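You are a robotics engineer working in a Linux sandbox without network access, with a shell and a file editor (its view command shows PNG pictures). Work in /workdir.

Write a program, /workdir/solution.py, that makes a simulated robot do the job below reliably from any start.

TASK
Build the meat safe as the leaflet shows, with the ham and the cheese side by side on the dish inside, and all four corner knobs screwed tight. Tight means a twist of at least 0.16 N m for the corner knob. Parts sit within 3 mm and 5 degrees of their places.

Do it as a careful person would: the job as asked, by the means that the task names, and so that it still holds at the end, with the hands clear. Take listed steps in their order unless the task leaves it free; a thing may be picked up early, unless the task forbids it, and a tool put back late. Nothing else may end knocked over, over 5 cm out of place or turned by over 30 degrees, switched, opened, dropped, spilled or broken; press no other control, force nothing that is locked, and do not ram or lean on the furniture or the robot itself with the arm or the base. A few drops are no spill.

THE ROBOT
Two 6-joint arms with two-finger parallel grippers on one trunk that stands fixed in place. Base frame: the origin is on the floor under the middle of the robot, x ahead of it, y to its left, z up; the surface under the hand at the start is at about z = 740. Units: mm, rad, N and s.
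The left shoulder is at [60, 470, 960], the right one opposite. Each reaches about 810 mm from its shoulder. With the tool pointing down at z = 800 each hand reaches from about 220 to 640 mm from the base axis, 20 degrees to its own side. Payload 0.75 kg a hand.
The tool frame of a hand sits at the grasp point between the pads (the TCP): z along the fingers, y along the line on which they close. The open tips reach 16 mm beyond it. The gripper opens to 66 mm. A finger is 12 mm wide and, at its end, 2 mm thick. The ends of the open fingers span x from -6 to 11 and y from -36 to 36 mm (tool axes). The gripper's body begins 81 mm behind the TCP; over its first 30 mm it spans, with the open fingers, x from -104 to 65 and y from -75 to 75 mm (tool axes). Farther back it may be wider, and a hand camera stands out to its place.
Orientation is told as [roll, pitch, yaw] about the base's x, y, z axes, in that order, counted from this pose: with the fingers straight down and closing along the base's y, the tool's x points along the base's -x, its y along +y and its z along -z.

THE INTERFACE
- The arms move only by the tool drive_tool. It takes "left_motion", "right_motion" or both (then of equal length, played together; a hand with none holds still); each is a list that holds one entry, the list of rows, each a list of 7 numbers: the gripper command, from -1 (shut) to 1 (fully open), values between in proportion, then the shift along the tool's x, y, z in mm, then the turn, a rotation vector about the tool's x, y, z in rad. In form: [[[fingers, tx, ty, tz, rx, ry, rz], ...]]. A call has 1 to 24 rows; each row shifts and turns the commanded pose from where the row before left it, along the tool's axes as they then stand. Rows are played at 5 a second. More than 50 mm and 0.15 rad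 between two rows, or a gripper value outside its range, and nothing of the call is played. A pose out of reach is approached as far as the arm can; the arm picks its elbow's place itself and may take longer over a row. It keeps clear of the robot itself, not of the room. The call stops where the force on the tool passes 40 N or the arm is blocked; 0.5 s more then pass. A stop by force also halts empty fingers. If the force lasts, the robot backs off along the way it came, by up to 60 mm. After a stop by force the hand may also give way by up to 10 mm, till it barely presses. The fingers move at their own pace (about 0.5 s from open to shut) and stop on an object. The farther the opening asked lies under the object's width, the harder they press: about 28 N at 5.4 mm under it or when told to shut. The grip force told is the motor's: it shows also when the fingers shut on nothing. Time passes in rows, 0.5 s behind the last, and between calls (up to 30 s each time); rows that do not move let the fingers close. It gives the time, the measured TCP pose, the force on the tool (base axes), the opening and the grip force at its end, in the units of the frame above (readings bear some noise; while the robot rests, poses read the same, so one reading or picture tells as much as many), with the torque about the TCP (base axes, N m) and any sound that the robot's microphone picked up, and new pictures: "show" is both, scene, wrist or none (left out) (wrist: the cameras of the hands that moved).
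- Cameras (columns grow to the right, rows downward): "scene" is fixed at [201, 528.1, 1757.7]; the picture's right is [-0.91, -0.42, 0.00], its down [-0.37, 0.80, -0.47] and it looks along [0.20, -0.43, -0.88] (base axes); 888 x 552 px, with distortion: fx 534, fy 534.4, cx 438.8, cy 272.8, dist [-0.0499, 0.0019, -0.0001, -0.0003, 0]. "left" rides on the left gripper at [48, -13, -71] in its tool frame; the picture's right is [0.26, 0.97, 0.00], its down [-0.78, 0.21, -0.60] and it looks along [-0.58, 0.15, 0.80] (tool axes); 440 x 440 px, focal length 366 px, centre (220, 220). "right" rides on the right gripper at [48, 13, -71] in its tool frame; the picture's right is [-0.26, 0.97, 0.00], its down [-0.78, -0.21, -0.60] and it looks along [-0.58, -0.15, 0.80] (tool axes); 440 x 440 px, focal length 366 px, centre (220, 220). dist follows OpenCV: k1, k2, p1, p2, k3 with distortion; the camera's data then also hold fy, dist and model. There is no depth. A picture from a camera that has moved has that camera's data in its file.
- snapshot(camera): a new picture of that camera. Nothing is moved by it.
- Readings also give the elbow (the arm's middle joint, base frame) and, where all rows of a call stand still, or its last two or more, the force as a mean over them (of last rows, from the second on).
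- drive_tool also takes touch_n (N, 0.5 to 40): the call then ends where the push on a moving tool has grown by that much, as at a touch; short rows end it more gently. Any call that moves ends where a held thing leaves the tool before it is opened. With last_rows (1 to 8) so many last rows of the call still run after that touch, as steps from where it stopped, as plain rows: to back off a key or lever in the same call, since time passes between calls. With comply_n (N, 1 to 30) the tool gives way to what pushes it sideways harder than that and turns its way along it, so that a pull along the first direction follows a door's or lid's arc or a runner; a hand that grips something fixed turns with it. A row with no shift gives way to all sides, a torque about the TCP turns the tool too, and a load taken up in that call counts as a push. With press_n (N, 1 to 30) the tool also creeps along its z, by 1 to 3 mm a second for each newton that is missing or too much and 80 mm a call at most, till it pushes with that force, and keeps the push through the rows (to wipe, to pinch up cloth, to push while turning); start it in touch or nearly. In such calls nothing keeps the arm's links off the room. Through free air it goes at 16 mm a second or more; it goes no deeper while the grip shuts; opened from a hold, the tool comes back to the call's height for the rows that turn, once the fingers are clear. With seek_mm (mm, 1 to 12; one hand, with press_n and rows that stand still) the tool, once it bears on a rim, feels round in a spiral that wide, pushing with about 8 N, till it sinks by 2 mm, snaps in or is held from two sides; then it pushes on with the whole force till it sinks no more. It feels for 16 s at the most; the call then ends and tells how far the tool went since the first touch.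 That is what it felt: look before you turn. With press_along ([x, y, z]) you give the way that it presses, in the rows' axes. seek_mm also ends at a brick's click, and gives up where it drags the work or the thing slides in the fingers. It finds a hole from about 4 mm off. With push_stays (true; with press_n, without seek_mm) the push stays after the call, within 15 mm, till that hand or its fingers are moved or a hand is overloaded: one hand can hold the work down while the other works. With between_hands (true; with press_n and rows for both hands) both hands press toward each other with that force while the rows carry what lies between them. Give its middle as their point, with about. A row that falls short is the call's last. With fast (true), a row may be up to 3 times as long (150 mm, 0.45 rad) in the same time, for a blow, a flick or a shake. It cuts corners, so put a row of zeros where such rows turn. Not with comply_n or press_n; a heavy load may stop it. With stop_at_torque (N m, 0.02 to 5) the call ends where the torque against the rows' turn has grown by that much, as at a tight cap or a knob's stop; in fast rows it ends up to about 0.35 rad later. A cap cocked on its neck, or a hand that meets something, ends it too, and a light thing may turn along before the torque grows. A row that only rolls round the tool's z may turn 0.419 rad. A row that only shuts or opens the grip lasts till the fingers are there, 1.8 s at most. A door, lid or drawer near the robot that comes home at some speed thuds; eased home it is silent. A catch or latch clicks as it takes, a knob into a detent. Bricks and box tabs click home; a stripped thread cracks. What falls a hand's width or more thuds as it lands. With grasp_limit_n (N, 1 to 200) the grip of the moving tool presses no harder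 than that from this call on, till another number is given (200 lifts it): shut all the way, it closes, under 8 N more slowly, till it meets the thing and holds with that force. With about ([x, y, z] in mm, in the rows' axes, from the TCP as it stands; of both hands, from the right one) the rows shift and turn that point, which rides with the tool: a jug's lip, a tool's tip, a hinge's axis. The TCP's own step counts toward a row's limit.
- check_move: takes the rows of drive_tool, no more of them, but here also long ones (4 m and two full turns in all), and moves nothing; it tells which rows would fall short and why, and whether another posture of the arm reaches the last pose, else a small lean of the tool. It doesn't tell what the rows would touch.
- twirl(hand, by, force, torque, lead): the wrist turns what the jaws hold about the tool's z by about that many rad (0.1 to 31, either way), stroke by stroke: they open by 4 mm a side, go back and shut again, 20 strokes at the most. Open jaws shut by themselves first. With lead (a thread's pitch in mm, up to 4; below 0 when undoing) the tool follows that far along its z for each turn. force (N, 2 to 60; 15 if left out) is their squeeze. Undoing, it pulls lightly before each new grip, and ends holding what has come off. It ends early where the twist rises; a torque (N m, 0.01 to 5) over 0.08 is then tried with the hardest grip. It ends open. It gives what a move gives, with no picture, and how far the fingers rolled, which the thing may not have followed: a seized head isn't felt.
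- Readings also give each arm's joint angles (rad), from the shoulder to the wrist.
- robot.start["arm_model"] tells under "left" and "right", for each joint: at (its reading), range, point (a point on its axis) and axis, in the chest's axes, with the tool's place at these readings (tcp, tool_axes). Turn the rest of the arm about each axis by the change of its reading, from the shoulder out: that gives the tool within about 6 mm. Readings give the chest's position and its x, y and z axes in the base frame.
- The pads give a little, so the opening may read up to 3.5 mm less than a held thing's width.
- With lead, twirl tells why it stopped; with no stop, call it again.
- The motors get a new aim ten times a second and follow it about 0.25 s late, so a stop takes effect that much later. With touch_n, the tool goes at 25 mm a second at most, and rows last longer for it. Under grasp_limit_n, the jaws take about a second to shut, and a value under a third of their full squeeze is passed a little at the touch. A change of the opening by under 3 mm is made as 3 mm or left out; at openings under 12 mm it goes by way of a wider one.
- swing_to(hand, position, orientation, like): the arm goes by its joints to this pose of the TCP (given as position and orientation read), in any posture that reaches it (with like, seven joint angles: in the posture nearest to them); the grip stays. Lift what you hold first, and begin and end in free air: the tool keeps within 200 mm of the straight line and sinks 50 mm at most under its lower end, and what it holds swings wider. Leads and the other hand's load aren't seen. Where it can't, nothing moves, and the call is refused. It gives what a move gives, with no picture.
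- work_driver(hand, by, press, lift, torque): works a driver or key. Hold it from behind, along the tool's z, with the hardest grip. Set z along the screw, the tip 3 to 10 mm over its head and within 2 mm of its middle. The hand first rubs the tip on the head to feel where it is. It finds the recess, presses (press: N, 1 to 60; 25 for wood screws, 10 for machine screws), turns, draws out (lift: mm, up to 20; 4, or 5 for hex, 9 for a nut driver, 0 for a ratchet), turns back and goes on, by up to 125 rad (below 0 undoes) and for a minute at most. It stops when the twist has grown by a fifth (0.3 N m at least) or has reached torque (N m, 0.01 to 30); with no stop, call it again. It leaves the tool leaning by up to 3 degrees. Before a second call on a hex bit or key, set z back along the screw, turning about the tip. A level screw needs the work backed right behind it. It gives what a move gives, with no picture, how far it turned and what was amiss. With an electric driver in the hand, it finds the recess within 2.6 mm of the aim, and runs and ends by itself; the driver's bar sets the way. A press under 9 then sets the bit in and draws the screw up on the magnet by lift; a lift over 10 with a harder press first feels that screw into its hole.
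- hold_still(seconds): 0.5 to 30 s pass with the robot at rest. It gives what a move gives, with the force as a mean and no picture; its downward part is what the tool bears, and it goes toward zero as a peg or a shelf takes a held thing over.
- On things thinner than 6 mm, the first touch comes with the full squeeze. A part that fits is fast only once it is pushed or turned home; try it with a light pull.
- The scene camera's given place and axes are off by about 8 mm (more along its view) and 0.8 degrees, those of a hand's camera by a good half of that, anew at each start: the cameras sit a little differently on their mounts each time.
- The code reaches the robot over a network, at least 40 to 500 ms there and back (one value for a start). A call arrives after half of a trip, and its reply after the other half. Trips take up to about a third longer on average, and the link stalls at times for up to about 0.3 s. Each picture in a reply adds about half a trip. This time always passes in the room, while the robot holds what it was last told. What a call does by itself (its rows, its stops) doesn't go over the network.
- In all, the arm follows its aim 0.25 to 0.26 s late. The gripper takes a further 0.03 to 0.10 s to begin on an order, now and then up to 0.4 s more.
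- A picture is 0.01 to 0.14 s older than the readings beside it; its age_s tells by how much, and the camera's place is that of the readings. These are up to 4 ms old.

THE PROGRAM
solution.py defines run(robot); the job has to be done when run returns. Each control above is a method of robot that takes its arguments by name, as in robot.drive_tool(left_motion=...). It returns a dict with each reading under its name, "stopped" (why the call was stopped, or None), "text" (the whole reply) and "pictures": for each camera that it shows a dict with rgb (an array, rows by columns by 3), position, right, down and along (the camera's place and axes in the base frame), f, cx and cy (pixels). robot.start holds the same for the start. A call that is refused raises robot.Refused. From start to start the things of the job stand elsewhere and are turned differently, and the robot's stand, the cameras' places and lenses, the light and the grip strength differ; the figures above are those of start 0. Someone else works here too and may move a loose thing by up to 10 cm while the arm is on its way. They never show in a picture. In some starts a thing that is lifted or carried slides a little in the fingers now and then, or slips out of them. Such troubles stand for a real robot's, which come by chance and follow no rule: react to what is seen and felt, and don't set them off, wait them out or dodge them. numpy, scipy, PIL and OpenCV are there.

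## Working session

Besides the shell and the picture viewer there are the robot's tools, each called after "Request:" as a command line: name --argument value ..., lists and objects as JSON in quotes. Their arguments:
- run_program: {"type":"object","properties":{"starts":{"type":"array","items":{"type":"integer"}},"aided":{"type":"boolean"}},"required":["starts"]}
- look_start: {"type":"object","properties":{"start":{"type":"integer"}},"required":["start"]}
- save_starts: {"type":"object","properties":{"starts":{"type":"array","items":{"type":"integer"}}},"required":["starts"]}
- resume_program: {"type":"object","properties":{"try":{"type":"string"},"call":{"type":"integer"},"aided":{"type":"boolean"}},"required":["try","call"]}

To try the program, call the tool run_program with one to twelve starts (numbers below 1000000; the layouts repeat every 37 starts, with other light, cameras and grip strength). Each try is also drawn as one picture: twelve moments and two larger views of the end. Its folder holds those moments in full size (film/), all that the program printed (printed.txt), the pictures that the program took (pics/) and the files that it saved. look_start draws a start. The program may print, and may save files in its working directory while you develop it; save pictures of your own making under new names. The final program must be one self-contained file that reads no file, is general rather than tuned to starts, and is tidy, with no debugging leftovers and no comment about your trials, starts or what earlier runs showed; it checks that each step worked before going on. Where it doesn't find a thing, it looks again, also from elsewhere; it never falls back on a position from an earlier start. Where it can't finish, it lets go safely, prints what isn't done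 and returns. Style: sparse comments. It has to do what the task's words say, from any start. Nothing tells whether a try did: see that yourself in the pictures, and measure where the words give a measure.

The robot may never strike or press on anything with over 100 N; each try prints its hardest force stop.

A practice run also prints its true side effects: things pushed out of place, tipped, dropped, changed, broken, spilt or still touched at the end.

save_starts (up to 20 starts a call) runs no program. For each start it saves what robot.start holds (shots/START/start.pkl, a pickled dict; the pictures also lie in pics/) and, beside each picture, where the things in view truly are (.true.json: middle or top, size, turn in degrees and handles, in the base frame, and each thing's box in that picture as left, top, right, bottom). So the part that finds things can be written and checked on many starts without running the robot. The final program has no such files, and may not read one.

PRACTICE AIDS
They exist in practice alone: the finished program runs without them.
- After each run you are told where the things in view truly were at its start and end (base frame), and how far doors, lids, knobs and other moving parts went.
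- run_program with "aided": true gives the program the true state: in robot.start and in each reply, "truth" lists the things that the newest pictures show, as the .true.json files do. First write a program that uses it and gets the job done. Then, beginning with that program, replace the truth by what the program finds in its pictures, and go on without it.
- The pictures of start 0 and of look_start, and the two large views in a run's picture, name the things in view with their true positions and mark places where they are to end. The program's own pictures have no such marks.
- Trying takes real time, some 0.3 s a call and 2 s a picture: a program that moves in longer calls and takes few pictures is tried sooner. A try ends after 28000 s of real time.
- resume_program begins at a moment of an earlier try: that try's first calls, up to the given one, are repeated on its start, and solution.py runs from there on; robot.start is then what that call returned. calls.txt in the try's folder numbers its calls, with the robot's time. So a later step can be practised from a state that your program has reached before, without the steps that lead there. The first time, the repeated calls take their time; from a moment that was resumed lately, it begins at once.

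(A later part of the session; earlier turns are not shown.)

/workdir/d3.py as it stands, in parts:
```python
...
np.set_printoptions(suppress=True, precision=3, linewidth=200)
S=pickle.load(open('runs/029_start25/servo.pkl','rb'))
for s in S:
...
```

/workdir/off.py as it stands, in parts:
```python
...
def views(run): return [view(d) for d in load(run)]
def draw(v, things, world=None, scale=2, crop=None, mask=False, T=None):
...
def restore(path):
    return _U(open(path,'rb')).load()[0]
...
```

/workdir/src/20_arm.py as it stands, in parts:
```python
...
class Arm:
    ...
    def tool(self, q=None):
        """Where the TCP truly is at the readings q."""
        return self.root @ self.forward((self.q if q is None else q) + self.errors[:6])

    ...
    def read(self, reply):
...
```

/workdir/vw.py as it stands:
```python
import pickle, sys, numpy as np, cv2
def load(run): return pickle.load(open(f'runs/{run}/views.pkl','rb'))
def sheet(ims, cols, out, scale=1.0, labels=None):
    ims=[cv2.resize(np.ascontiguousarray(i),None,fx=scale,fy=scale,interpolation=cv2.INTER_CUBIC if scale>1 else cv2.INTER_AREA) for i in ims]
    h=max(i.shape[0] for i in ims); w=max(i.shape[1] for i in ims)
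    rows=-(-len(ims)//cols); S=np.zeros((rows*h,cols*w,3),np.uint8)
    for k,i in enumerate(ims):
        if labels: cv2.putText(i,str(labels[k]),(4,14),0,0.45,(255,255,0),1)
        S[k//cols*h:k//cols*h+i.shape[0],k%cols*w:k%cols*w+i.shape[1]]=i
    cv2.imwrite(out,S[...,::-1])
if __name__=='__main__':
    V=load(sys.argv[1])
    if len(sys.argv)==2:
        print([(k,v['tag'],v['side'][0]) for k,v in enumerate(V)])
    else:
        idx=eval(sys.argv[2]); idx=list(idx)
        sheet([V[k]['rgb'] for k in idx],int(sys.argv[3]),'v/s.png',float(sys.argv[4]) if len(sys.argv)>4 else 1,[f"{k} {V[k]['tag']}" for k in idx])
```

View /workdir/v/s.png

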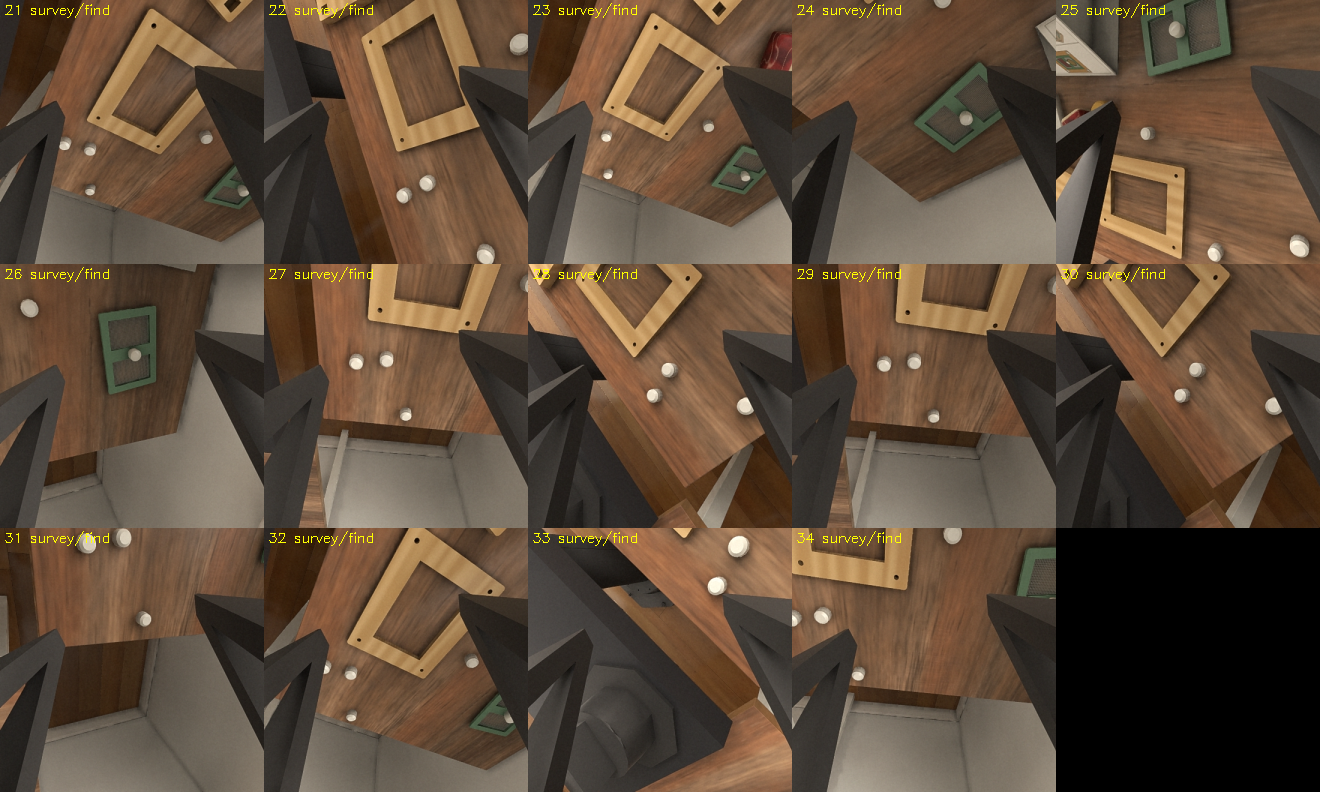

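```bash
cd /workdir; for s in 101 116 117; do grep -B7 -A6 "TROUBLE right arm stopped" runs/043_start$s/log.txt | cut -c1-180; echo; done
```

```text
PLAN cheese right 0.1 tilt 11 [ 0.  0. 27.]   to [-35.5   0.    0. ] call 235
   refind cheese [82] share 0.90 of 48 moved [-1.61  0.04 -0.15 -0.    0.   -0.41]
   refind cheese [82, 83] share 0.98 of 48 moved [-0.   -0.21 -0.4  -0.    0.    0.58]
   refind cheese [82, 83, 84] share 0.96 of 48 moved [ 0.03  0.07 -0.25 -0.    0.    2.87]
   shut 53.5 miss [ 0.52 -2.57  2.08  0.43  0.14 -0.3 ]
   study cheese [85] share 0.88 of 32 moved [-1.12 -0.27  1.16 -0.05  0.32  0.01]
   STOP 253 drive_tool stopped in row 7 (right hand): the held thing left the tool; the commanded pose is now the measured one
TROUBLE right arm stopped: stopped in row 7 (right hand): the held thing left the tool; the commanded pose is now the measured one
   find cheese 0 0 [ 511.2 -144.6  740. ] yaw 50.4 lean 0.0
   find cheese 1 0 [ 511.2 -144.6  740. ] yaw 50.4 lean 0.0
   find cheese 2 0.85 [ 527.  -186.6  740.1] yaw 52.0 lean 0.0
   located cheese [ 527.  -186.6  740.1] yaw 52.0 lean 0.0
PLAN cheese right 0.1 tilt 11 [ 0.  0. 27.]   to [-35.5   0.    0. ] call 261
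   refind cheese [88] share 0.90 of 48 moved [-0.34  1.08  0.21 -0.   -0.    0.67]

PLAN top frame right 0.5 tilt 0 [  0.  -71.3   7. ]   to [  0.   0. 136.] call 1357
   refind top frame [344] share 1.00 of 73 moved [ 0.43 -0.1  -0.96  0.   -0.   -0.02]
   refind top frame [344, 345] share 1.00 of 73 moved [-0.36 -0.12 -0.28 -0.   -0.    0.02]
   refind top frame [344, 345, 346] share 1.00 of 74 moved [-0.2   0.05 -0.16 -0.    0.    0.01]
   shut 36.5 miss [ 0.06  0.25  1.19  0.18 -0.07 -0.06]
   study top frame [347] share 0.92 of 53 moved [-0.16 -0.48  0.32 -0.14  0.04  0.17]
   STOP 1374 drive_tool stopped in row 9 (right hand): the held thing left the tool; the commanded pose is now the measured one
TROUBLE right arm stopped: stopped in row 9 (right hand): the held thing left the tool; the commanded pose is now the measured one
   find top frame 0 0 [ 396.5 -314.5  752. ] yaw 88.1 lean 0.0
   find top frame 1 0 [ 396.5 -314.5  752. ] yaw 88.1 lean 0.0
   find top frame 2 0.99 [ 399.  -312.   751.9] yaw 88.3 lean 0.0
   find top frame 3 0.98 [ 399.  -312.   751.9] yaw 88.3 lean 0.0
   located top frame [ 399.  -312.   751.9] yaw 88.3 lean 0.0
PLAN top frame right 0.5 tilt 0 [  0.  -71.3   7. ]   to [  0.   0. 136.] call 1383

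PLAN knob right 3.0 tilt 46 [ 0.   3.  21.5]   to [ 97.   72.  141.9] call 1107
   refind knob [287] share 0.75 of 44 moved [-0.17  1.24 -0.47  0.    0.   -0.1 ]
   refind knob [287, 288] share 0.67 of 48 moved [-0.02 -0.63 -0.25  0.    0.   -0.36]
   refind knob [287, 288, 289] share 0.73 of 48 moved [-0.18 -0.05 -0.01  0.   -0.   -1.16]
   shut 23.5 miss [ 0.26  0.27 -0.06 -0.16 -0.03  0.27]
   study knob [290] share 0.62 of 29 moved [-0.79 -0.05  0.95  0.    0.01 -0.  ]
   STOP 1126 drive_tool stopped in row 7 (right hand): the held thing left the tool; the commanded pose is now the measured one
TROUBLE right arm stopped: stopped in row 7 (right hand): the held thing left the tool; the commanded pose is now the measured one
   find knob 0 0 [ 405.7 -128.5  740. ] yaw 91.9 lean 0.0
   find knob 1 0 [ 405.7 -128.5  740. ] yaw 91.9 lean 0.0
   find knob 2 0.88 [ 392.8 -125.   740. ] yaw 99.9 lean 0.0
   located knob [ 392.8 -125.   740. ] yaw 99.9 lean 0.0
PLAN knob right 2.6 tilt 46 [-2.12 -2.12 21.5 ]   to [ 97.   72.  141.9] call 1133
   refind knob [293] share 0.60 of 40 moved [ 2.09  1.48  1.31  0.    0.   -0.36]
```

```bash
cd /workdir; sed -n '/CHECKPOINT set_panel_3/,$p' runs/043_start115/log.txt | cut -c1-260 | head -40
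```

```text
CHECKPOINT set_panel_3 call 476 cpu 95
PLAN panel left 6.2 tilt 46 [-26.   0. 118.]  handover to [-97.   0.   0.] call 476
   refind panel [143] share 0.81 of 54 moved [-1.76 -0.33  0.52  0.    0.    0.17]
   refind panel [143, 144] share 0.77 of 62 moved [ 3.3  -0.13  0.69  0.    0.   -0.01]
   refind panel [143, 144, 145] share 0.81 of 64 moved [ 0.38  0.18 -0.51  0.    0.    0.03]
   shut 5.0 miss [-0.68 -0.44  0.46 -0.06 -0.22  0.26]
   study panel [146] share 1.00 of 12 moved [ 1.45  0.79  6.4   0.18 -0.82  0.29]
   study panel [147, 148] share 0.86 of 79 moved [ 2.23 -0.81 -2.73 -0.08  0.24 -0.3 ]
   study panel [147, 148, 149] share 0.85 of 149 moved [-3.4  -0.21 -4.39 -0.31  0.79 -0.13]
   shut 5.0 miss [-0.46 -0.03  0.04  0.11 -0.3  -0.14]
   study panel [150, 151] share 0.82 of 57 moved [ 1.31  0.52 -2.98 -0.26 -4.41  0.18]
   study panel [152, 153, 154] share 0.80 of 191 moved [-2.19 -0.38  3.81 -0.44  4.61  0.6 ] base 122/124 [-0.   -0.17 -0.05] post 306/354 [-0.09 -0.48 -0.25] post 388/407 [ 0.23 -0.45  0.03]
   try 0 133:-0.6(0.8) 130:+0.5(1.9) 129:+1.0(1.8) 128:+1.4(1.6) 128:-0.3(2.0) 128:+0.2(1.8) 128:+0.3(1.8) 128:+0.2(0.7) 120:+4.0(0.8) 120:+1.9(1.7) 116:+3.8(2.9)    study panel [155, 156] share 0.83 of 95 moved [-3.1   0.02  0.5  -0.27 19.11 -0.51] base 80/85
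   entered [-16.31 -16.32  26.29  26.29] [-2.6  1.2  6.3]
   study panel [157, 158] share 0.89 of 89 moved [-0.73  0.37  0.15  0.6   1.83 -0.33] base 88/92 [-0.17  0.54  0.  ] post 146/177 [0.2  0.83 0.58] post 252/257 [-0.69 -0.13 -0.04]
   try 1 TROUBLE the right arm cannot reach [ 387.  -33. 1038.]
FAILED the panel is out of reach
Traceback (most recent call last):
  File "solution.py", line 2033, in steps
    getattr(job, step[0])(*step[1:])
    ~~~~~~~~~~~~~~~~~~~~~^^^^^^^^^^^
  File "solution.py", line 1822, in set_panel
    self.sides[side] = self.install(loose, seats, handover=True)
                       ~~~~~~~~~~~~^^^^^^^^^^^^^^^^^^^^^^^^^^^^^
  File "solution.py", line 1745, in install
    raise Failed(f"the {thing.name} is out of reach")
<run_path>.Failed: the panel is out of reach
   STOP 544 drive_tool stopped in row 13 (right hand): the force on the tool changed by as much as was asked; the commanded pose now lies on the row's line, as far along as the tool got
```

```bash
cd /workdir; cat > e16.py <<'EOF'
from off import *
import re
for f in sorted(glob.glob('runs/0[2-9]*/log.txt')):
    L = open(f).read().split('\n'); d = f[:-8]
    for i, l in enumerate(L):
        if 'STOP' in l and 'held thing left' in l:
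            c = int(l.split('STOP')[1].split()[0]); plan = [x for x in L[:i] if x.startswith('PLAN')][-1]
            if 'lean' in plan: continue
            try:
                S = pickle.load(open(d + '/servo.pkl', 'rb')); side = 'right' if 'right hand' in l else 'left'
                j = restore(sorted(glob.glob(d + '/ck_*.pkl'))[0]); a = getattr(j, side)
                nxt = [s for s in S if s['call'] >= c and s['side'] == side][0]; prv = [s for s in S if s['call'] < c - 1 and s['side'] == side][-1]
                print(d, c, plan[:40], 'from', a.tool(prv['q'])[:3, 3].round(), prv['who'], 'at', a.tool(nxt['q0'])[:3, 3].round(), l.split('stopped in')[1][:8])
            except Exception as e: print(d, c, plan[:40], repr(e))
EOF
python3 e16.py
```

```text
Traceback (most recent call last):
  File "/workdir/e16.py", line 7, in <module>
    c = int(l.split('STOP')[1].split()[0]); plan = [x for x in L[:i] if x.startswith('PLAN')][-1]
                                                   ~~~~~~~~~~~~~~~~~~~~~~~~~~~~~~~~~~~~~~~~~~^^^^
IndexError: list index out of range
```

```bash
cd /workdir; python3 vw.py 043_start115 "list(range(150,159))" 5 0.62
```

```text
(no output)
```

View /workdir/v/s.png

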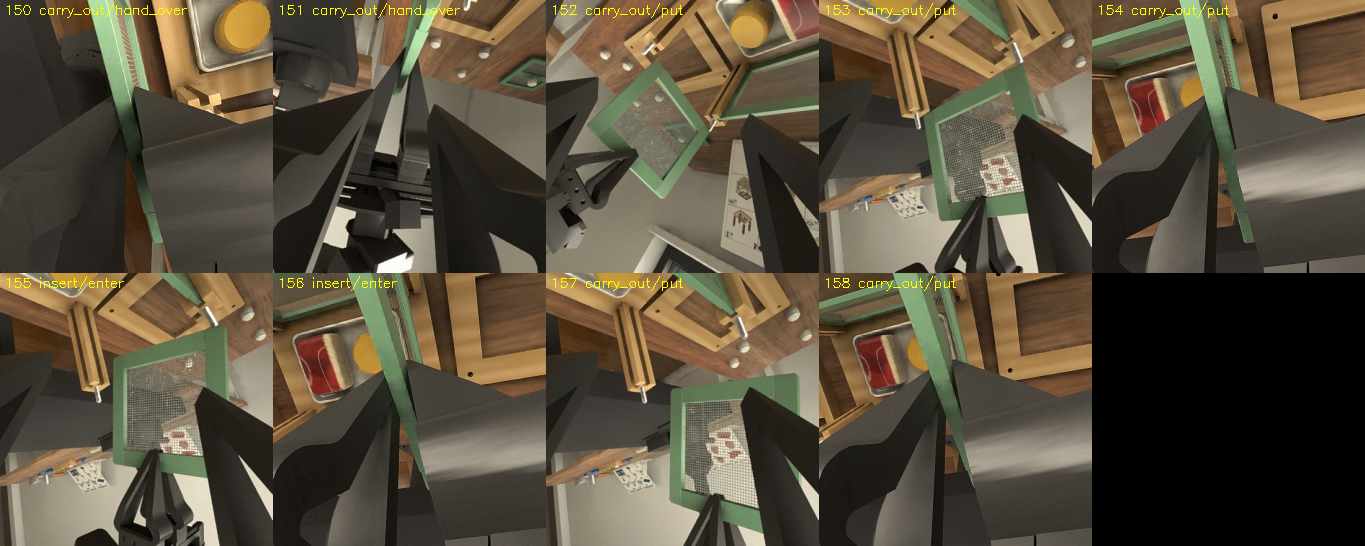

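```bash
cd /workdir; sed -i 's/plan = \[x for x in L\[:i\] if x.startswith(.PLAN.)\]\[-1\]/plan = (["?"] + [x for x in L[:i] if x.startswith("PLAN")])[-1]/' e16.py; python3 e16.py; for s in 107 68; do grep -B7 -A8 "cannot reach" runs/043_start$s/log.txt | cut -c1-250; echo; done
```

```text
runs/024_start25 928 ? FileNotFoundError(2, 'No such file or directory')
runs/029_start25 968 PLAN knob right 1.1 tilt 28 [-1.15 -2.77 IndexError('list index out of range')
runs/041_start17 243 PLAN cheese right 0.5 tilt 28 [ 0.  0. 2 from [577. -78. 789.] f2 at [ 435. -162.  829.]  row 7 (
runs/043_start101 253 PLAN cheese right 0.1 tilt 11 [ 0.  0. 2 from [ 544. -247.  790.] move at [ 512. -144.  814.]  row 7 (
runs/043_start116 1374 PLAN top frame right 0.5 tilt 0 [  0.  - from [ 462. -318.  782.] move at [ 468. -317.  927.]  row 9 (
runs/043_start117 1126 PLAN knob right 3.0 tilt 46 [ 0.   3.  2 from [ 333. -390.  790.] move at [ 408. -134. 1057.]  row 7 (
runs/043_start118 261 PLAN ham right 3.6 tilt 42 [ -3.16 -11.0 from [658. -78. 790.] move at [642. -69. 791.]  row 5 (
   refind panel [148, 149, 150] share 0.87 of 52 moved [-4.52 -0.12 -0.84 -0.    0.    0.14]
   shut 5.1 miss [-1.53 -0.15  0.13  0.15 -0.21 -0.24]
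   study panel [151] share 1.00 of 33 moved [-0.08  0.25 -0.63 -0.54  0.05  0.27]
   study panel [152, 153, 154] share 0.72 of 250 moved [ 9.47 -0.7   5.61 -0.28 -0.11 -0.11] base 128/144 [ 0.15 -0.24 -0.17] post 351/417 [-0.14  0.    0.03] post 332/394 [0.06 0.03 0.63]
   try 0 133:+2.6(3.7) 130:+2.0(3.4) 129:+2.6(0.5) 120:+1.3(1.8) 116:+2.0(1.4)    study panel [155, 156] share 0.78 of 155 moved [-1.71  0.2   1.52  0.4  13.46 -0.04] base 92/109 [-0.07 -0.04 -0.12] post 132/169 [-0.16  0.21 -0.22] post 72/165 [-0.38
   entered [ 24.98  25.04 -17.6  -17.66] [1.8 0.1 3.6]
   study panel [157, 158] share 0.85 of 117 moved [-0.52 -0.05  0.42  0.08  0.91  0.26] base 107/114 [-0.01 -0.09  0.1 ] post 163/203 [ 0.06 -0.14  0.19] post 174/209 [ 0.4  -0.23 -0.22]
   try 1 TROUBLE the left arm cannot reach [ 465.  -10. 1035.]
PLAN panel left 5.2 tilt 25 [-36.34  -0.39 117.43]  handover to [  0. -72.   0.] call 526
   study panel [159, 160] share 0.80 of 109 moved [-1.36  0.46  0.41 -0.47  0.31 -0.32]
   study panel [159, 160, 161] share 0.81 of 193 moved [-0.36  0.23  1.39  0.04 -0.02 -0.01]
   shut 5.1 miss [-0.79  0.48  1.08  0.23 -0.28 -0.18]
   study panel [162, 163] share 0.83 of 81 moved [-0.69 -0.28 -1.69 -0.29 -0.57  0.48]
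   study panel [164, 165, 166] share 0.82 of 219 moved [ 0.08  0.86 -0.69 -0.02  0.46 -0.41] base 92/99 [-0.21  0.33  0.07] post 297/363 [ 0.29 -0.12  0.41] post 380/436 [-0.39  0.14  0.34]
   try 0 133:+0.5(1.8) 130:-0.8(0.9) 129:-1.4(0.4) 120:-0.8(0.3) 116:+0.8(1.2)    study panel [167, 168] share 0.78 of 112 moved [-0.98 -0.65 -0.32  0.12  0.1   0.13] base 61/66 [ 0.07  0.49 -0.01] post 146/169 [0.92 0.14 1.34] post 133/154 [0.18 0.6
   entered [-7.64 -7.63 -7.3  -7.31] 105:+0.6(1.5) 93:+0.1(0.6) 81:+0.4(0.8) 69:+0.8(0.2) 57:+1.0(1.6) 45:+0.3(1.0) 33:+1.2(0.8) 25:+0.1(1.4) 19:+0.1(0.7) 14:-0.3(0.6) 10:+0.2(0.5) 6:+0.7(0.4) 2:+0.1(0.3) -2:+1.5(0.3) [-4.5 -3.9  1.2]

   refind panel [161] share 0.84 of 25 moved [ 0.01  1.25 -0.01 -0.    0.   -0.12]
   refind panel [161, 162] share 0.77 of 31 moved [ 0.   -0.17 -0.17 -0.    0.   -0.08]
   refind panel [161, 162, 163] share 0.85 of 34 moved [ 0.    0.02 -0.4  -0.    0.    0.01]
   shut 5.0 miss [ 1.63  0.3   0.37  0.23  0.15 -0.22]
   study panel [164] share 1.00 of 30 moved [ 0.02 -0.17  0.04 -0.33 -1.86  1.14]
   study panel [165, 166, 167] share 0.22 of 251 moved [ 0.  0.  0. -0.  0. -0.] base 121/133 [0. 0. 0.] post 393/452 [ 0.  0. -0.] post 350/416 [ 0. -0.  0.]
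   study panel [165, 166, 167] share 0.89 of 209 moved [-2.96  0.05 11.43 -0.06 23.69 -1.51] base 120/133 [-0.46 -0.2   0.19] post 408/472 [-0.17  0.32 -0.45] post 351/416 [-0.06 -0.65 -0.27]
   try 0 TROUBLE the left arm cannot reach [ 536.   99. 1032.]
PLAN panel left 5.1 tilt 13 [-24.11  -0.18 130.44]   to [  0.01 -22.91   7.43] call 571
   study panel [168, 169, 170] share 0.73 of 278 moved [ 0.57  0.27  1.68 -0.08 -0.18 -0.25] panel rack 174/212 [0.05 1.96 0.13]
   try 0 23:+0.5(1.0) 20:+0.5(0.9) 19:+0.5(2.3) 18:+1.9(1.6) 18:+2.1(3.1) 18:+1.9(2.4) 18:+1.9(2.2) 18:+1.8(2.1) 18:+1.8(2.0) 18:+1.5(1.9) 10:+9.1(5.0) 10:+10.1(7.1) [ 1.4 -1.3 12.7]
   study panel [171, 172] share 0.91 of 143 moved [ 3.03 -0.13 -0.17  1.03 -0.86  0.27] panel rack 78/132 [-1.72  1.26 -0.04]
   try 1 23:+1.7(3.6) 20:+0.1(1.9) 19:+1.2(0.3) 10:+9.5(5.8) 10:+10.5(6.4) [-1.6 -1.6 14.7]
   study panel [173, 174] share 0.92 of 150 moved [-1.79  0.49  0.42  0.56 -1.    0.17] panel rack 80/130 [ 0.55 -0.11  0.07]
   try 2 23:-0.5(1.8) 20:-0.5(2.0) 19:-1.9(2.6) 18:-1.9(1.3) 18:-1.9(2.4) 18:+0.4(0.3) 10:+1.4(1.1) 6:-0.5(1.1) 2:+0.2(0.8) -2:-0.1(1.1) [0.9 0.7 1.7]
   study panel [175, 176] share 0.57 of 122 moved [-0.43  0.07 -0.24 -0.04 -0.01 -0.23] panel rack 88/109 [ 0.49 -0.58 -0.05]
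```

```bash
cd /workdir; sed -n '/CHECKPOINT set_post_0/,/CHECKPOINT set_panel_2/p' runs/043_start116/log.txt | cut -c1-250 | head -64
```

```text
CHECKPOINT set_post_0 call 538 cpu 105
PLAN panel left 3.4 tilt 40 [-26.   0. 118.]   to [  0. -72.   0.] call 538
   refind panel [157] share 0.88 of 51 moved [ 0.49  0.32  0.4  -0.    0.   -0.23]
   refind panel [157, 158] share 0.90 of 48 moved [ 0.61  0.32  0.6  -0.    0.    0.05]
   refind panel [157, 158, 159] share 0.69 of 45 moved [ 0.5   0.22  1.1  -0.    0.    0.02]
   shut 4.8 miss [ 0.39  0.64  0.62 -0.02  0.19 -0.26]
   study panel [160] share 1.00 of 16 moved [ 3.36 -0.75 -4.33 -0.19  2.68 -0.08]
   study panel [161, 162, 163] share 0.59 of 241 moved [-5.12 -0.46  2.47 -1.14 -9.46  0.44] base 146/172 [ 1.14 -0.09  0.18] post 192/416 [ 0.11 -2.03 -0.07] post 312/385 [ 2.53 -1.1   0.45]
   study panel [161, 162, 163] share 0.69 of 212 moved [-0.65  0.38  0.76  0.36 -0.39  0.42] base 152/176 [ 0.15 -0.85 -0.14] post 197/412 [-0.97 -0.85 -0.1 ] post 314/386 [ 0.26 -0.73  0.03]
   try 0 133:-0.7(1.6) 130:+0.7(1.7) 129:+1.5(0.5) 120:+4.9(4.1) 120:+2.7(3.3) [-1.3 -1.1  4.3]
   study panel [164, 165] share 0.57 of 127 moved [  9.02  -0.17  -1.47   0.64 -17.17   1.03] base 97/111 [-0.42  0.7  -0.19] post 150/201 [0.72 1.33 0.76] post 147/190 [-0.1   0.91  0.  ]
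   study panel [164, 165] share 0.73 of 129 moved [-3.67  0.24 -0.17 -0.57 -0.46 -0.61] base 100/114 [-0.2  -0.06 -0.04] post 152/201 [-0.15  0.45  0.52] post 151/192 [-0.06  0.03 -0.04]
   try 1 133:-0.6(3.0) 130:+1.5(2.9) 129:+0.6(1.6) 128:+2.1(1.1) 128:-0.6(0.3) 120:-0.7(3.9) 116:-0.6(4.8)    study panel [166, 167] share 0.36 of 148 moved [ 0.  0. -0.  0. -0. -0.] base 61/75 [ 0. -0.  0.] post 87/188 [0. 0. 0.] post 90/119 [0. 0. 
   study panel [166, 167] share 0.75 of 162 moved [  5.6    0.44   0.46   1.18 -24.15   0.39] base 62/75 [ 0.01 -0.36  0.07] post 89/190 [-0.68 -0.31  0.59] post 108/138 [ 0.07 -0.53 -0.06]
   entered [-40.51 -40.49  32.49  32.47] [ 0.2 -2.7  5.8]
   study panel [168, 169] share 0.71 of 141 moved [-0.09  0.14 -0.77  0.41 -0.99 -0.44] base 71/81 [-0.41  0.51  0.07] post 150/203 [0.97 0.77 0.17] post 69/100 [-0.23  0.39  0.03]
   try 2 133:-3.7(2.3) 133:+0.2(0.4) 130:-3.9(1.4) 129:-3.8(1.1) 128:-1.9(2.0) 128:-1.0(1.8) 128:-0.8(0.4) 120:-3.6(0.4) 116:-3.8(0.5)    study panel [170, 171] share 0.68 of 165 moved [-0.68  0.38  0.66 -0.01  0.12  0.09] base 53/74 [-0.45  0.18 -0.
   entered [-12.46 -12.47 -12.46 -12.45] 100:-1.3(0.5) 88:-2.0(0.5) 76:-2.6(1.9) 64:-0.6(0.8) 52:+3.8(1.5) 40:+8.0(3.8) [-3.3  2.6  4. ]
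   study panel [172, 173] share 0.75 of 158 moved [-0.03  0.28 -0.53 -0.08  0.67  0.31] base 61/70 [ 0.77 -0.46 -0.02] post 69/195 [-0.22 -0.46 -0.04] post 71/103 [ 0.75 -0.63 -0.21]
   try 3 133:+4.8(2.0) 130:+3.5(1.9) 129:+4.7(1.3) 128:+5.5(1.3) [0.1 0.2 7.8]
   study panel [174, 175, 176] share 0.71 of 298 moved [ 0.96  0.03 -0.78  0.18 -7.78 -0.27] base 72/77 [ 0.94 -0.02  0.08] post 284/497 [ 0.15 -1.9  -0.37] post 295/333 [ 0.21 -0.28  0.15]
   try 4 133:+9.7(1.0) 130:+12.8(4.0) 129:+14.2(3.9) 128:+15.2(4.1) [-2.5  1.7 16.7]
   study panel [177, 178] share 0.78 of 164 moved [-0.51 -0.45 -0.2   0.01  1.33  0.27] base 35/37 [ 0.01 -1.04 -0.24] post 81/237 [-1.92  0.58 -0.48] post 115/139 [-0.1  -0.62 -0.43]
   try 5 133:+6.8(2.7) 130:+10.0(4.3) 129:+10.9(4.1) 128:+12.1(4.0) [ 1.8 -0.9 15.5]
   study panel [179, 180] share 0.76 of 167 moved [ 0.24 -0.09  0.15  0.03 -0.92  0.12] base 33/36 [-0.71 -0.73  0.12] post 130/256 [-0.83  0.8   0.13] post 121/138 [-0.47 -0.87  0.37]
   try 6 133:+8.1(1.4) 130:-12.6(3.9) 129:-9.5(1.7) 128:-4.3(1.1) 128:-4.2(1.0) 120:-5.8(2.1) 116:-3.0(1.2)    study panel [181, 182] share 0.76 of 173 moved [-1.71 -0.16  1.24 -0.25  6.83 -0.2 ] base 32/35 [0.17 1.22 0.03] post 79/203 [ 0.85  0.12 -
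   entered [  1.39   1.31 -19.45 -19.37] [-4.2  3.   2.9]
   study panel [183, 184] share 0.88 of 138 moved [ 0.53  0.05 -0.52  0.15  0.15  0.96] base 32/36 [-1.06 -0.2   0.02] post 94/258 [-0.41  1.26  0.09] post 108/138 [-1.03 -0.08  0.23]
   try 7 133:-0.7(0.4) 130:+2.1(0.3) 129:+2.9(1.0) 128:+2.5(0.5) 120:+11.6(2.5) 120:+12.8(2.9) [ 1.5 -2.3 15.8]
   study panel [185, 186, 187] share 0.78 of 256 moved [ 1.87  0.75 -0.53  0.09 -8.29 -0.7 ] base 90/105 [ 0.64 -0.17  0.04] post 319/439 [-0.33 -0.69  0.24] post 167/210 [ 0.47 -0.1  -0.17]
   try 8 133:+3.9(1.9) 130:+8.0(1.5) 129:+10.0(2.1) 128:+10.9(1.9) [-0.6  3.  16.5]
   study panel [188, 189] share 0.83 of 143 moved [-0.56 -0.32 -3.38  0.46  0.56 -0.31] base 26/32 [-0.15  0.75  0.05] post 169/230 [0.69 0.28 0.45] post 89/108 [-0.01  0.64 -0.05]
   try 9 133:+7.1(0.8) 130:+11.2(1.8) 129:+12.1(3.3) 128:+13.2(3.0) [-1.7  3.5 18.3]
   study panel [190, 191] share 0.81 of 144 moved [ 0.28 -0.17  0.44 -0.   -0.19 -0.06] base 27/33 [-0.18  0.31 -0.02] post 164/229 [ 0.2   0.45 -0.06] post 91/107 [-0.12  0.32  0.01]
   try 10 133:+7.7(3.7) 130:+11.2(4.4) 129:+11.9(3.7) 128:+12.9(3.5) [-1.8  3.1 19.1]
   study panel [192, 193] share 0.83 of 144 moved [-0.4   0.19 -0.32 -0.03  0.03  0.06] base 26/32 [ 0.06 -0.24  0.01] post 171/226 [-0.    0.06 -0.04] post 89/107 [ 0.1  -0.24  0.03]
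   try 11 133:+5.7(1.7) 130:+9.3(2.3) 129:+10.9(1.6) 128:+12.4(2.3) [-3.   5.3 20.1]
TROUBLE the panel does not go in
PLAN panel left 3.8 tilt 97 [-20.38   0.01 108.3 ]  handover to [  0. -72.   0.] call 696
   study panel [194, 195] share 0.65 of 108 moved [ 2.64 -0.41  4.23 -0.07  0.88  0.13]
   study panel [194, 195, 196] share 0.67 of 163 moved [ 0.24 -0.41  5.3  -0.42 -1.28  0.68]
   shut 4.8 miss [-1.28  0.69 -0.86 -0.23 -0.14 -0.03]
   study panel [197, 198] share 0.75 of 66 moved [-6.98 -0.24 -0.06 -0.96 -2.3   0.62]
   study panel [199, 200, 201] share 0.81 of 204 moved [ 2.38 -0.07  3.69  0.72  2.42 -0.49] base 128/138 [-0.35  0.35  0.04] post 295/350 [ 0.58  0.22 -1.25] post 301/347 [-0.93 -0.05 -0.21]
   try 0 133:-1.4(1.2) 130:+0.2(1.8) 129:-1.1(1.6) 128:+0.4(1.1) 128:+0.2(1.2) 128:+0.0(0.7) 120:-1.7(1.7) 116:-3.9(1.8)    study panel [202, 203] share 0.81 of 131 moved [-2.33 -0.31  2.57  0.12 -1.85 -0.12] base 92/111 [-0.05 -0.15  0.06] post 110/
   entered [-15.46 -15.47 -11.4  -11.39] 99:+0.8(0.4) 87:-3.1(1.3) 75:-3.7(2.5) 63:+1.2(1.1) 51:+2.4(2.3) 39:+2.1(2.4) 29:+1.9(2.8) 22:+2.8(2.3) 16:+5.0(2.4) 12:+6.4(2.4) 8:+9.1(2.3) [-0.2 -0.8  7.4]
   study panel [204, 205] share 0.90 of 80 moved [-1.34  0.15 -3.31  0.45 -1.16 -0.01] base 93/102 [ 0.31 -0.32 -0.05] post 136/174 [-0.13 -0.48 -0.07] post 129/134 [ 0.35 -0.06  0.05]
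   try 1 133:+0.7(5.2) 130:+3.2(5.3) 129:+4.0(4.0) 128:+1.8(4.8) 128:+0.6(4.2) 128:+0.3(2.7) 128:+1.2(0.4) 120:+3.9(2.8) 120:+4.0(3.3) [-0.9  1.   2.7]
   study panel [206, 207] share 0.79 of 31 moved [-0.92 -0.6   2.2   0.51 16.05  0.18] base 95/101 [ 0.06  0.2  -0.05] post 125/157 [ 0.1  -0.06 -0.24] post 99/118 [0.14 0.34 0.16]
   try 2 133:+0.4(3.0) 130:+0.9(3.0) 129:+0.6(1.8) 128:-1.5(2.8) 128:+0.6(1.0) 120:+1.4(1.4) 116:+0.1(2.9)    study panel [208, 209] share 0.75 of 105 moved [-1.29  0.06  0.13  0.16 14.09  0.52] base 91/95 [-0.18 -0.21  0.04] post 146/174 [-0.32  0.0
   entered [ 12.28  12.35 -31.   -31.07] [1.2 2.3 3.1]
   study panel [210, 211] share 0.84 of 129 moved [ 9.72  1.66 -2.8  -0.69  6.58 -0.42] base 69/73 [-0.06 -0.1  -0.01] post 142/167 [-0.07 -0.01 -0.18] post 143/163 [ 0.12  0.08 -0.02]
   try 3 133:+0.1(0.9) 130:+1.7(2.2) 129:+2.9(1.8) 128:+0.3(1.5) 128:-1.3(1.9) 128:-0.6(0.7) 120:+0.9(1.3) 116:+0.1(3.1)    study panel [212, 213] share 0.73 of 76 moved [-0.52  0.82  0.88  0.57  0.93 -0.42] base 70/73 [ 1.7  -0.77 -0.13] post 92/116
   entered [-7.44 -7.33 -9.38 -9.5 ] 104:-0.3(2.0) 92:-0.7(2.6) 80:-1.1(1.6) 68:-0.9(0.6) 56:-1.8(1.4) 44:-1.0(0.6) 33:-0.2(0.3) 25:-0.0(0.6) 18:+2.0(1.0) 14:+3.4(1.6) 10:+5.3(3.6) 6:+7.8(3.7) [-0.7 -1.7  6.3]
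   study panel [214, 215, 216] share 0.87 of 211 moved [-11.14  -2.77   0.44  -0.92   3.09   0.49] base 75/76 [-1.91  0.81  0.12] post 309/382 [ 1.21  1.54 -0.48] post 424/480 [-1.92  0.55  0.88]
   try 4 133:+0.9(2.0) 130:+0.2(1.2) 129:+0.2(1.1) 128:-0.2(1.0) 128:+0.4(1.4) 128:-0.4(1.9) 128:-0.8(1.4) 128:-0.5(1.2) 120:+1.9(0.5) 120:-0.1(1.3) 116:+0.7(0.6)    study panel [217, 218] share 0.90 of 118 moved [-0.57  0.44 -0.07 -0.07 -0.02  0.  ]
   entered [-7.44 -7.46 -6.26 -6.24] 105:+0.6(1.4) 93:+1.1(1.1) 81:+0.2(1.3) 69:+1.2(1.1) 57:-0.0(2.3) 45:+2.4(1.7) 34:+1.0(1.0) 25:+1.1(2.1) 19:+2.8(1.0) 14:+3.8(2.8) 10:+0.5(0.4) 6:+1.0(0.9) 2:+0.1(0.5) -2:+1.6(0.6) [-2.6 -3.   2.9]
   study panel [219, 220] share 0.91 of 79 moved [-0.24 -0.1  -0.04  0.06 -0.04  0.07] base 35/36 [-0.75 -0.3  -0.06] post 147/174 [-0.56  0.63  0.01] post 84/106 [-0.92 -0.21 -0.05]
   study panel [219, 220] share 0.90 of 79 moved [-0.81 -0.25  0.46 -0.14 -0.19 -0.03] base 35/36 [-0.2   0.02  0.01] post 145/174 [-0.02  0.06  0.03] post 85/106 [-0.24 -0.01 -0.01]
   sits? across 1.3 up 0.0 turn 0.1
   study panel [221, 222] share 0.97 of 145 moved [-0.47 -0.4  -0.29  0.01 -0.13 -0.09] base 34/36 [-0.17 -0.07  0.08] post 196/245 [-0.01  0.02 -0.32] post 156/178 [-0.11 -0.32  0.25]
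   study panel [221, 222] share 0.96 of 122 moved [ 0.71  0.99 -0.8   0.3  -0.19 -0.31] base 35/37 [ 0.27  0.29 -0.01] post 204/246 [ 0.15 -0.2   0.02] post 155/178 [0.26 0.25 0.06]
   sits? across 0.3 up -0.1 turn 0.2
CHECKPOINT set_panel_3 call 836 cpu 200
```

```bash
cd /workdir; cat > e17.py <<'EOF'
from off import *
# overlay of the believed things (as of the next view) on views
run, idx = sys.argv[1], eval(sys.argv[2]); cols = int(sys.argv[3]); scale = float(sys.argv[4])
V = views(run); j = restore(sorted(glob.glob(f'runs/{run}/ck_*.pkl'))[0])
out = []
for i in idx:
    k = i
    while k + 1 < len(V) and V[k + 1].d['call'] <= V[k].d['call'] + 1: k += 1
    k = int(sys.argv[5]) if len(sys.argv) > 5 else i
    for t, (n, h, T) in zip(j.world, V[k].d['things']): t.T = T
    out.append(draw(V[i], [t for t in j.world if t.name in ('post', 'panel', 'knob', 'top frame', 'base', 'lid', 'dish', 'ham', 'cheese')], j.world))
sheet(out, cols, 'v/s.png', scale, [str(i) for i in idx])
EOF
python3 e17.py 043_start116 "[161,162,164,166]" 2 0.7
```

```text
(no output)
```

View /workdir/v/s.png

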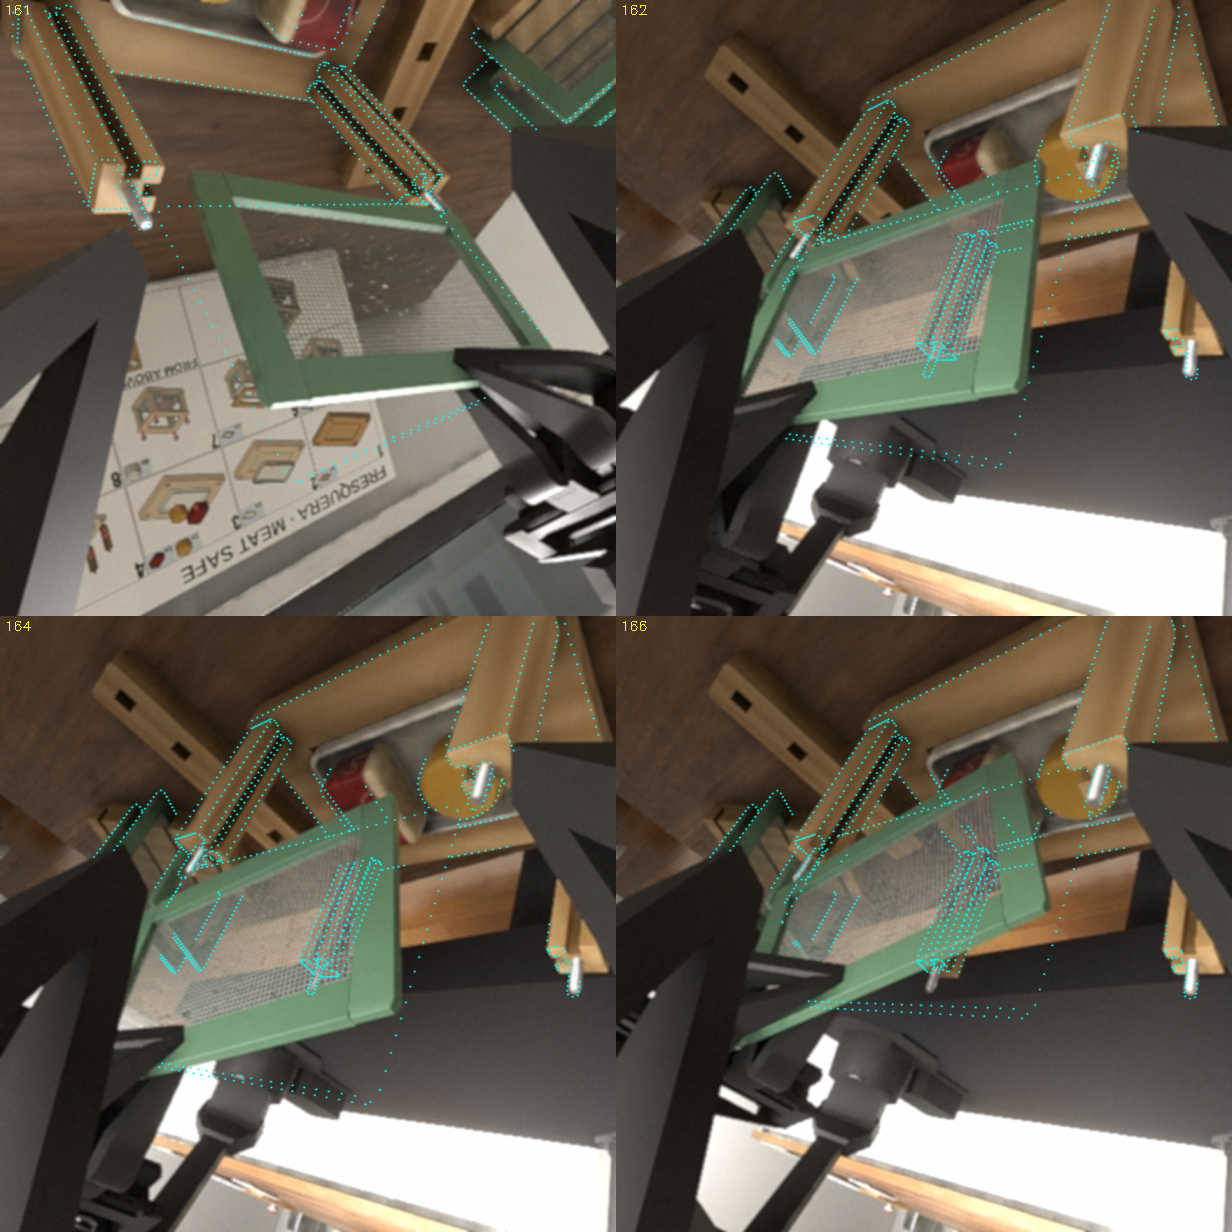

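```bash
cd /workdir; python3 vw.py 043_start117 "[290,291,292,293,294,295,296,297]" 4 0.72; sed -n '/call 1133/,+14p' runs/043_start117/log.txt | cut -c1-200; grep -E "PLAN|TROUBLE" runs/043_start117/log.txt | tail -12 | cut -c1-150
```

```text
PLAN knob right 2.6 tilt 46 [-2.12 -2.12 21.5 ]   to [ 97.   72.  141.9] call 1133
   refind knob [293] share 0.60 of 40 moved [ 2.09  1.48  1.31  0.    0.   -0.36]
   refind knob [293, 294] share 0.66 of 47 moved [-0.9  -0.65  1.    0.    0.    0.59]
   refind knob [293, 294, 295] share 0.56 of 48 moved [-0.06 -0.06  0.21  0.    0.    0.18]
   shut 23.8 miss [-0.82 -0.62  0.55  0.02  0.16 -0.16]
   study knob [296] share 0.42 of 28 moved [-2.49 -0.84  5.48 -0.    0.01  0.  ]
   study knob [297, 298, 299] share 0.64 of 99 moved [ 3.    1.08 -5.77 -0.    0.02  0.  ] base 31/33 [0.15 1.26 0.11] post 74/102 [-0.15 -1.26 -0.29]
   try 0 15:+1.7(1.8) 12:+3.6(0.9) 11:-0.5(0.3) 3:+4.5(1.2) 2:+5.5(0.6) [-3.6 -7.1  1.4]
   study knob [300, 301] share 0.73 of 64 moved [ 3.02  0.91 -0.24 -0.    0.02  0.  ] base 0/1 [ 0.44 -0.05  0.05] post 39/57 [-0.37  0.01 -0.31]
   try 1 15:+2.2(0.3) 12:-0.1(0.1) 11:-1.1(0.2) 3:+2.5(1.7) 2:+3.4(2.0) [-0.2 -0.8  6.1]
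   study knob [302, 303] share 0.66 of 63 moved [-3.6  -0.82 -0.47  0.   -0.02  0.  ] base 0/2 [-0.2   0.36 -0.04] post 39/57 [ 0.01 -0.29  0.05]
   try 2 15:+0.1(1.1) 12:+5.3(2.1) 11:-1.2(0.6) 3:+5.4(2.3) 2:+6.3(2.7) [-0.5 -2.8  5.5]
   study knob [304, 305] share 0.62 of 63 moved [ 4.02  1.09  0.01 -0.   -0.01  0.  ] base 0/2 [ 0.35 -0.46 -0.05] post 38/57 [-0.5   0.5  -0.04]
   study knob [304, 305] share 0.58 of 59 moved [ 0.21  0.23 -0.15  0.   -0.   -0.  ] base 0/1 [-0.1   0.07 -0.01] post 19/41 [ 0.02 -0.04  0.02]
   try 3 15:-0.0(1.1) 12:+0.0(0.4) 11:-0.9(0.2) 3:+2.4(1.2) 2:+3.4(1.1) [0.6 0.3 3.2]
PLAN knob left 0.4 tilt 11 [-2.77  1.15 21.5 ]   to [ 97.  -72.  141.9] call 825
PLAN knob right 0.8 tilt 20 [ 1.15 -2.77 21.5 ]   to [-97.  -72.  141.9] call 941
PLAN knob right 3.0 tilt 46 [ 0.   3.  21.5]   to [ 97.   72.  141.9] call 1107
TROUBLE right arm stopped: stopped in row 7 (right hand): the held thing left the tool; the commanded pose is now the measured one
PLAN knob right 2.6 tilt 46 [-2.12 -2.12 21.5 ]   to [ 97.   72.  141.9] call 1133
TROUBLE the knob does not go in
PLAN knob right 0.5 tilt 45 [-1.09 -1.1  21.22]   to [ 97.   72.  141.9] call 1282
TROUBLE the knob does not go in
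PLAN knob right 0.5 tilt 45 [-0.68 -0.72 20.78]   to [ 97.   72.  141.9] call 1420
TROUBLE the knob does not go in
PLAN knob right 0.7 tilt 45 [ 5.2   4.67 22.73]   to [ 97.   72.  141.9] call 1556
   try 11 TROUBLE the knob does not go in
```

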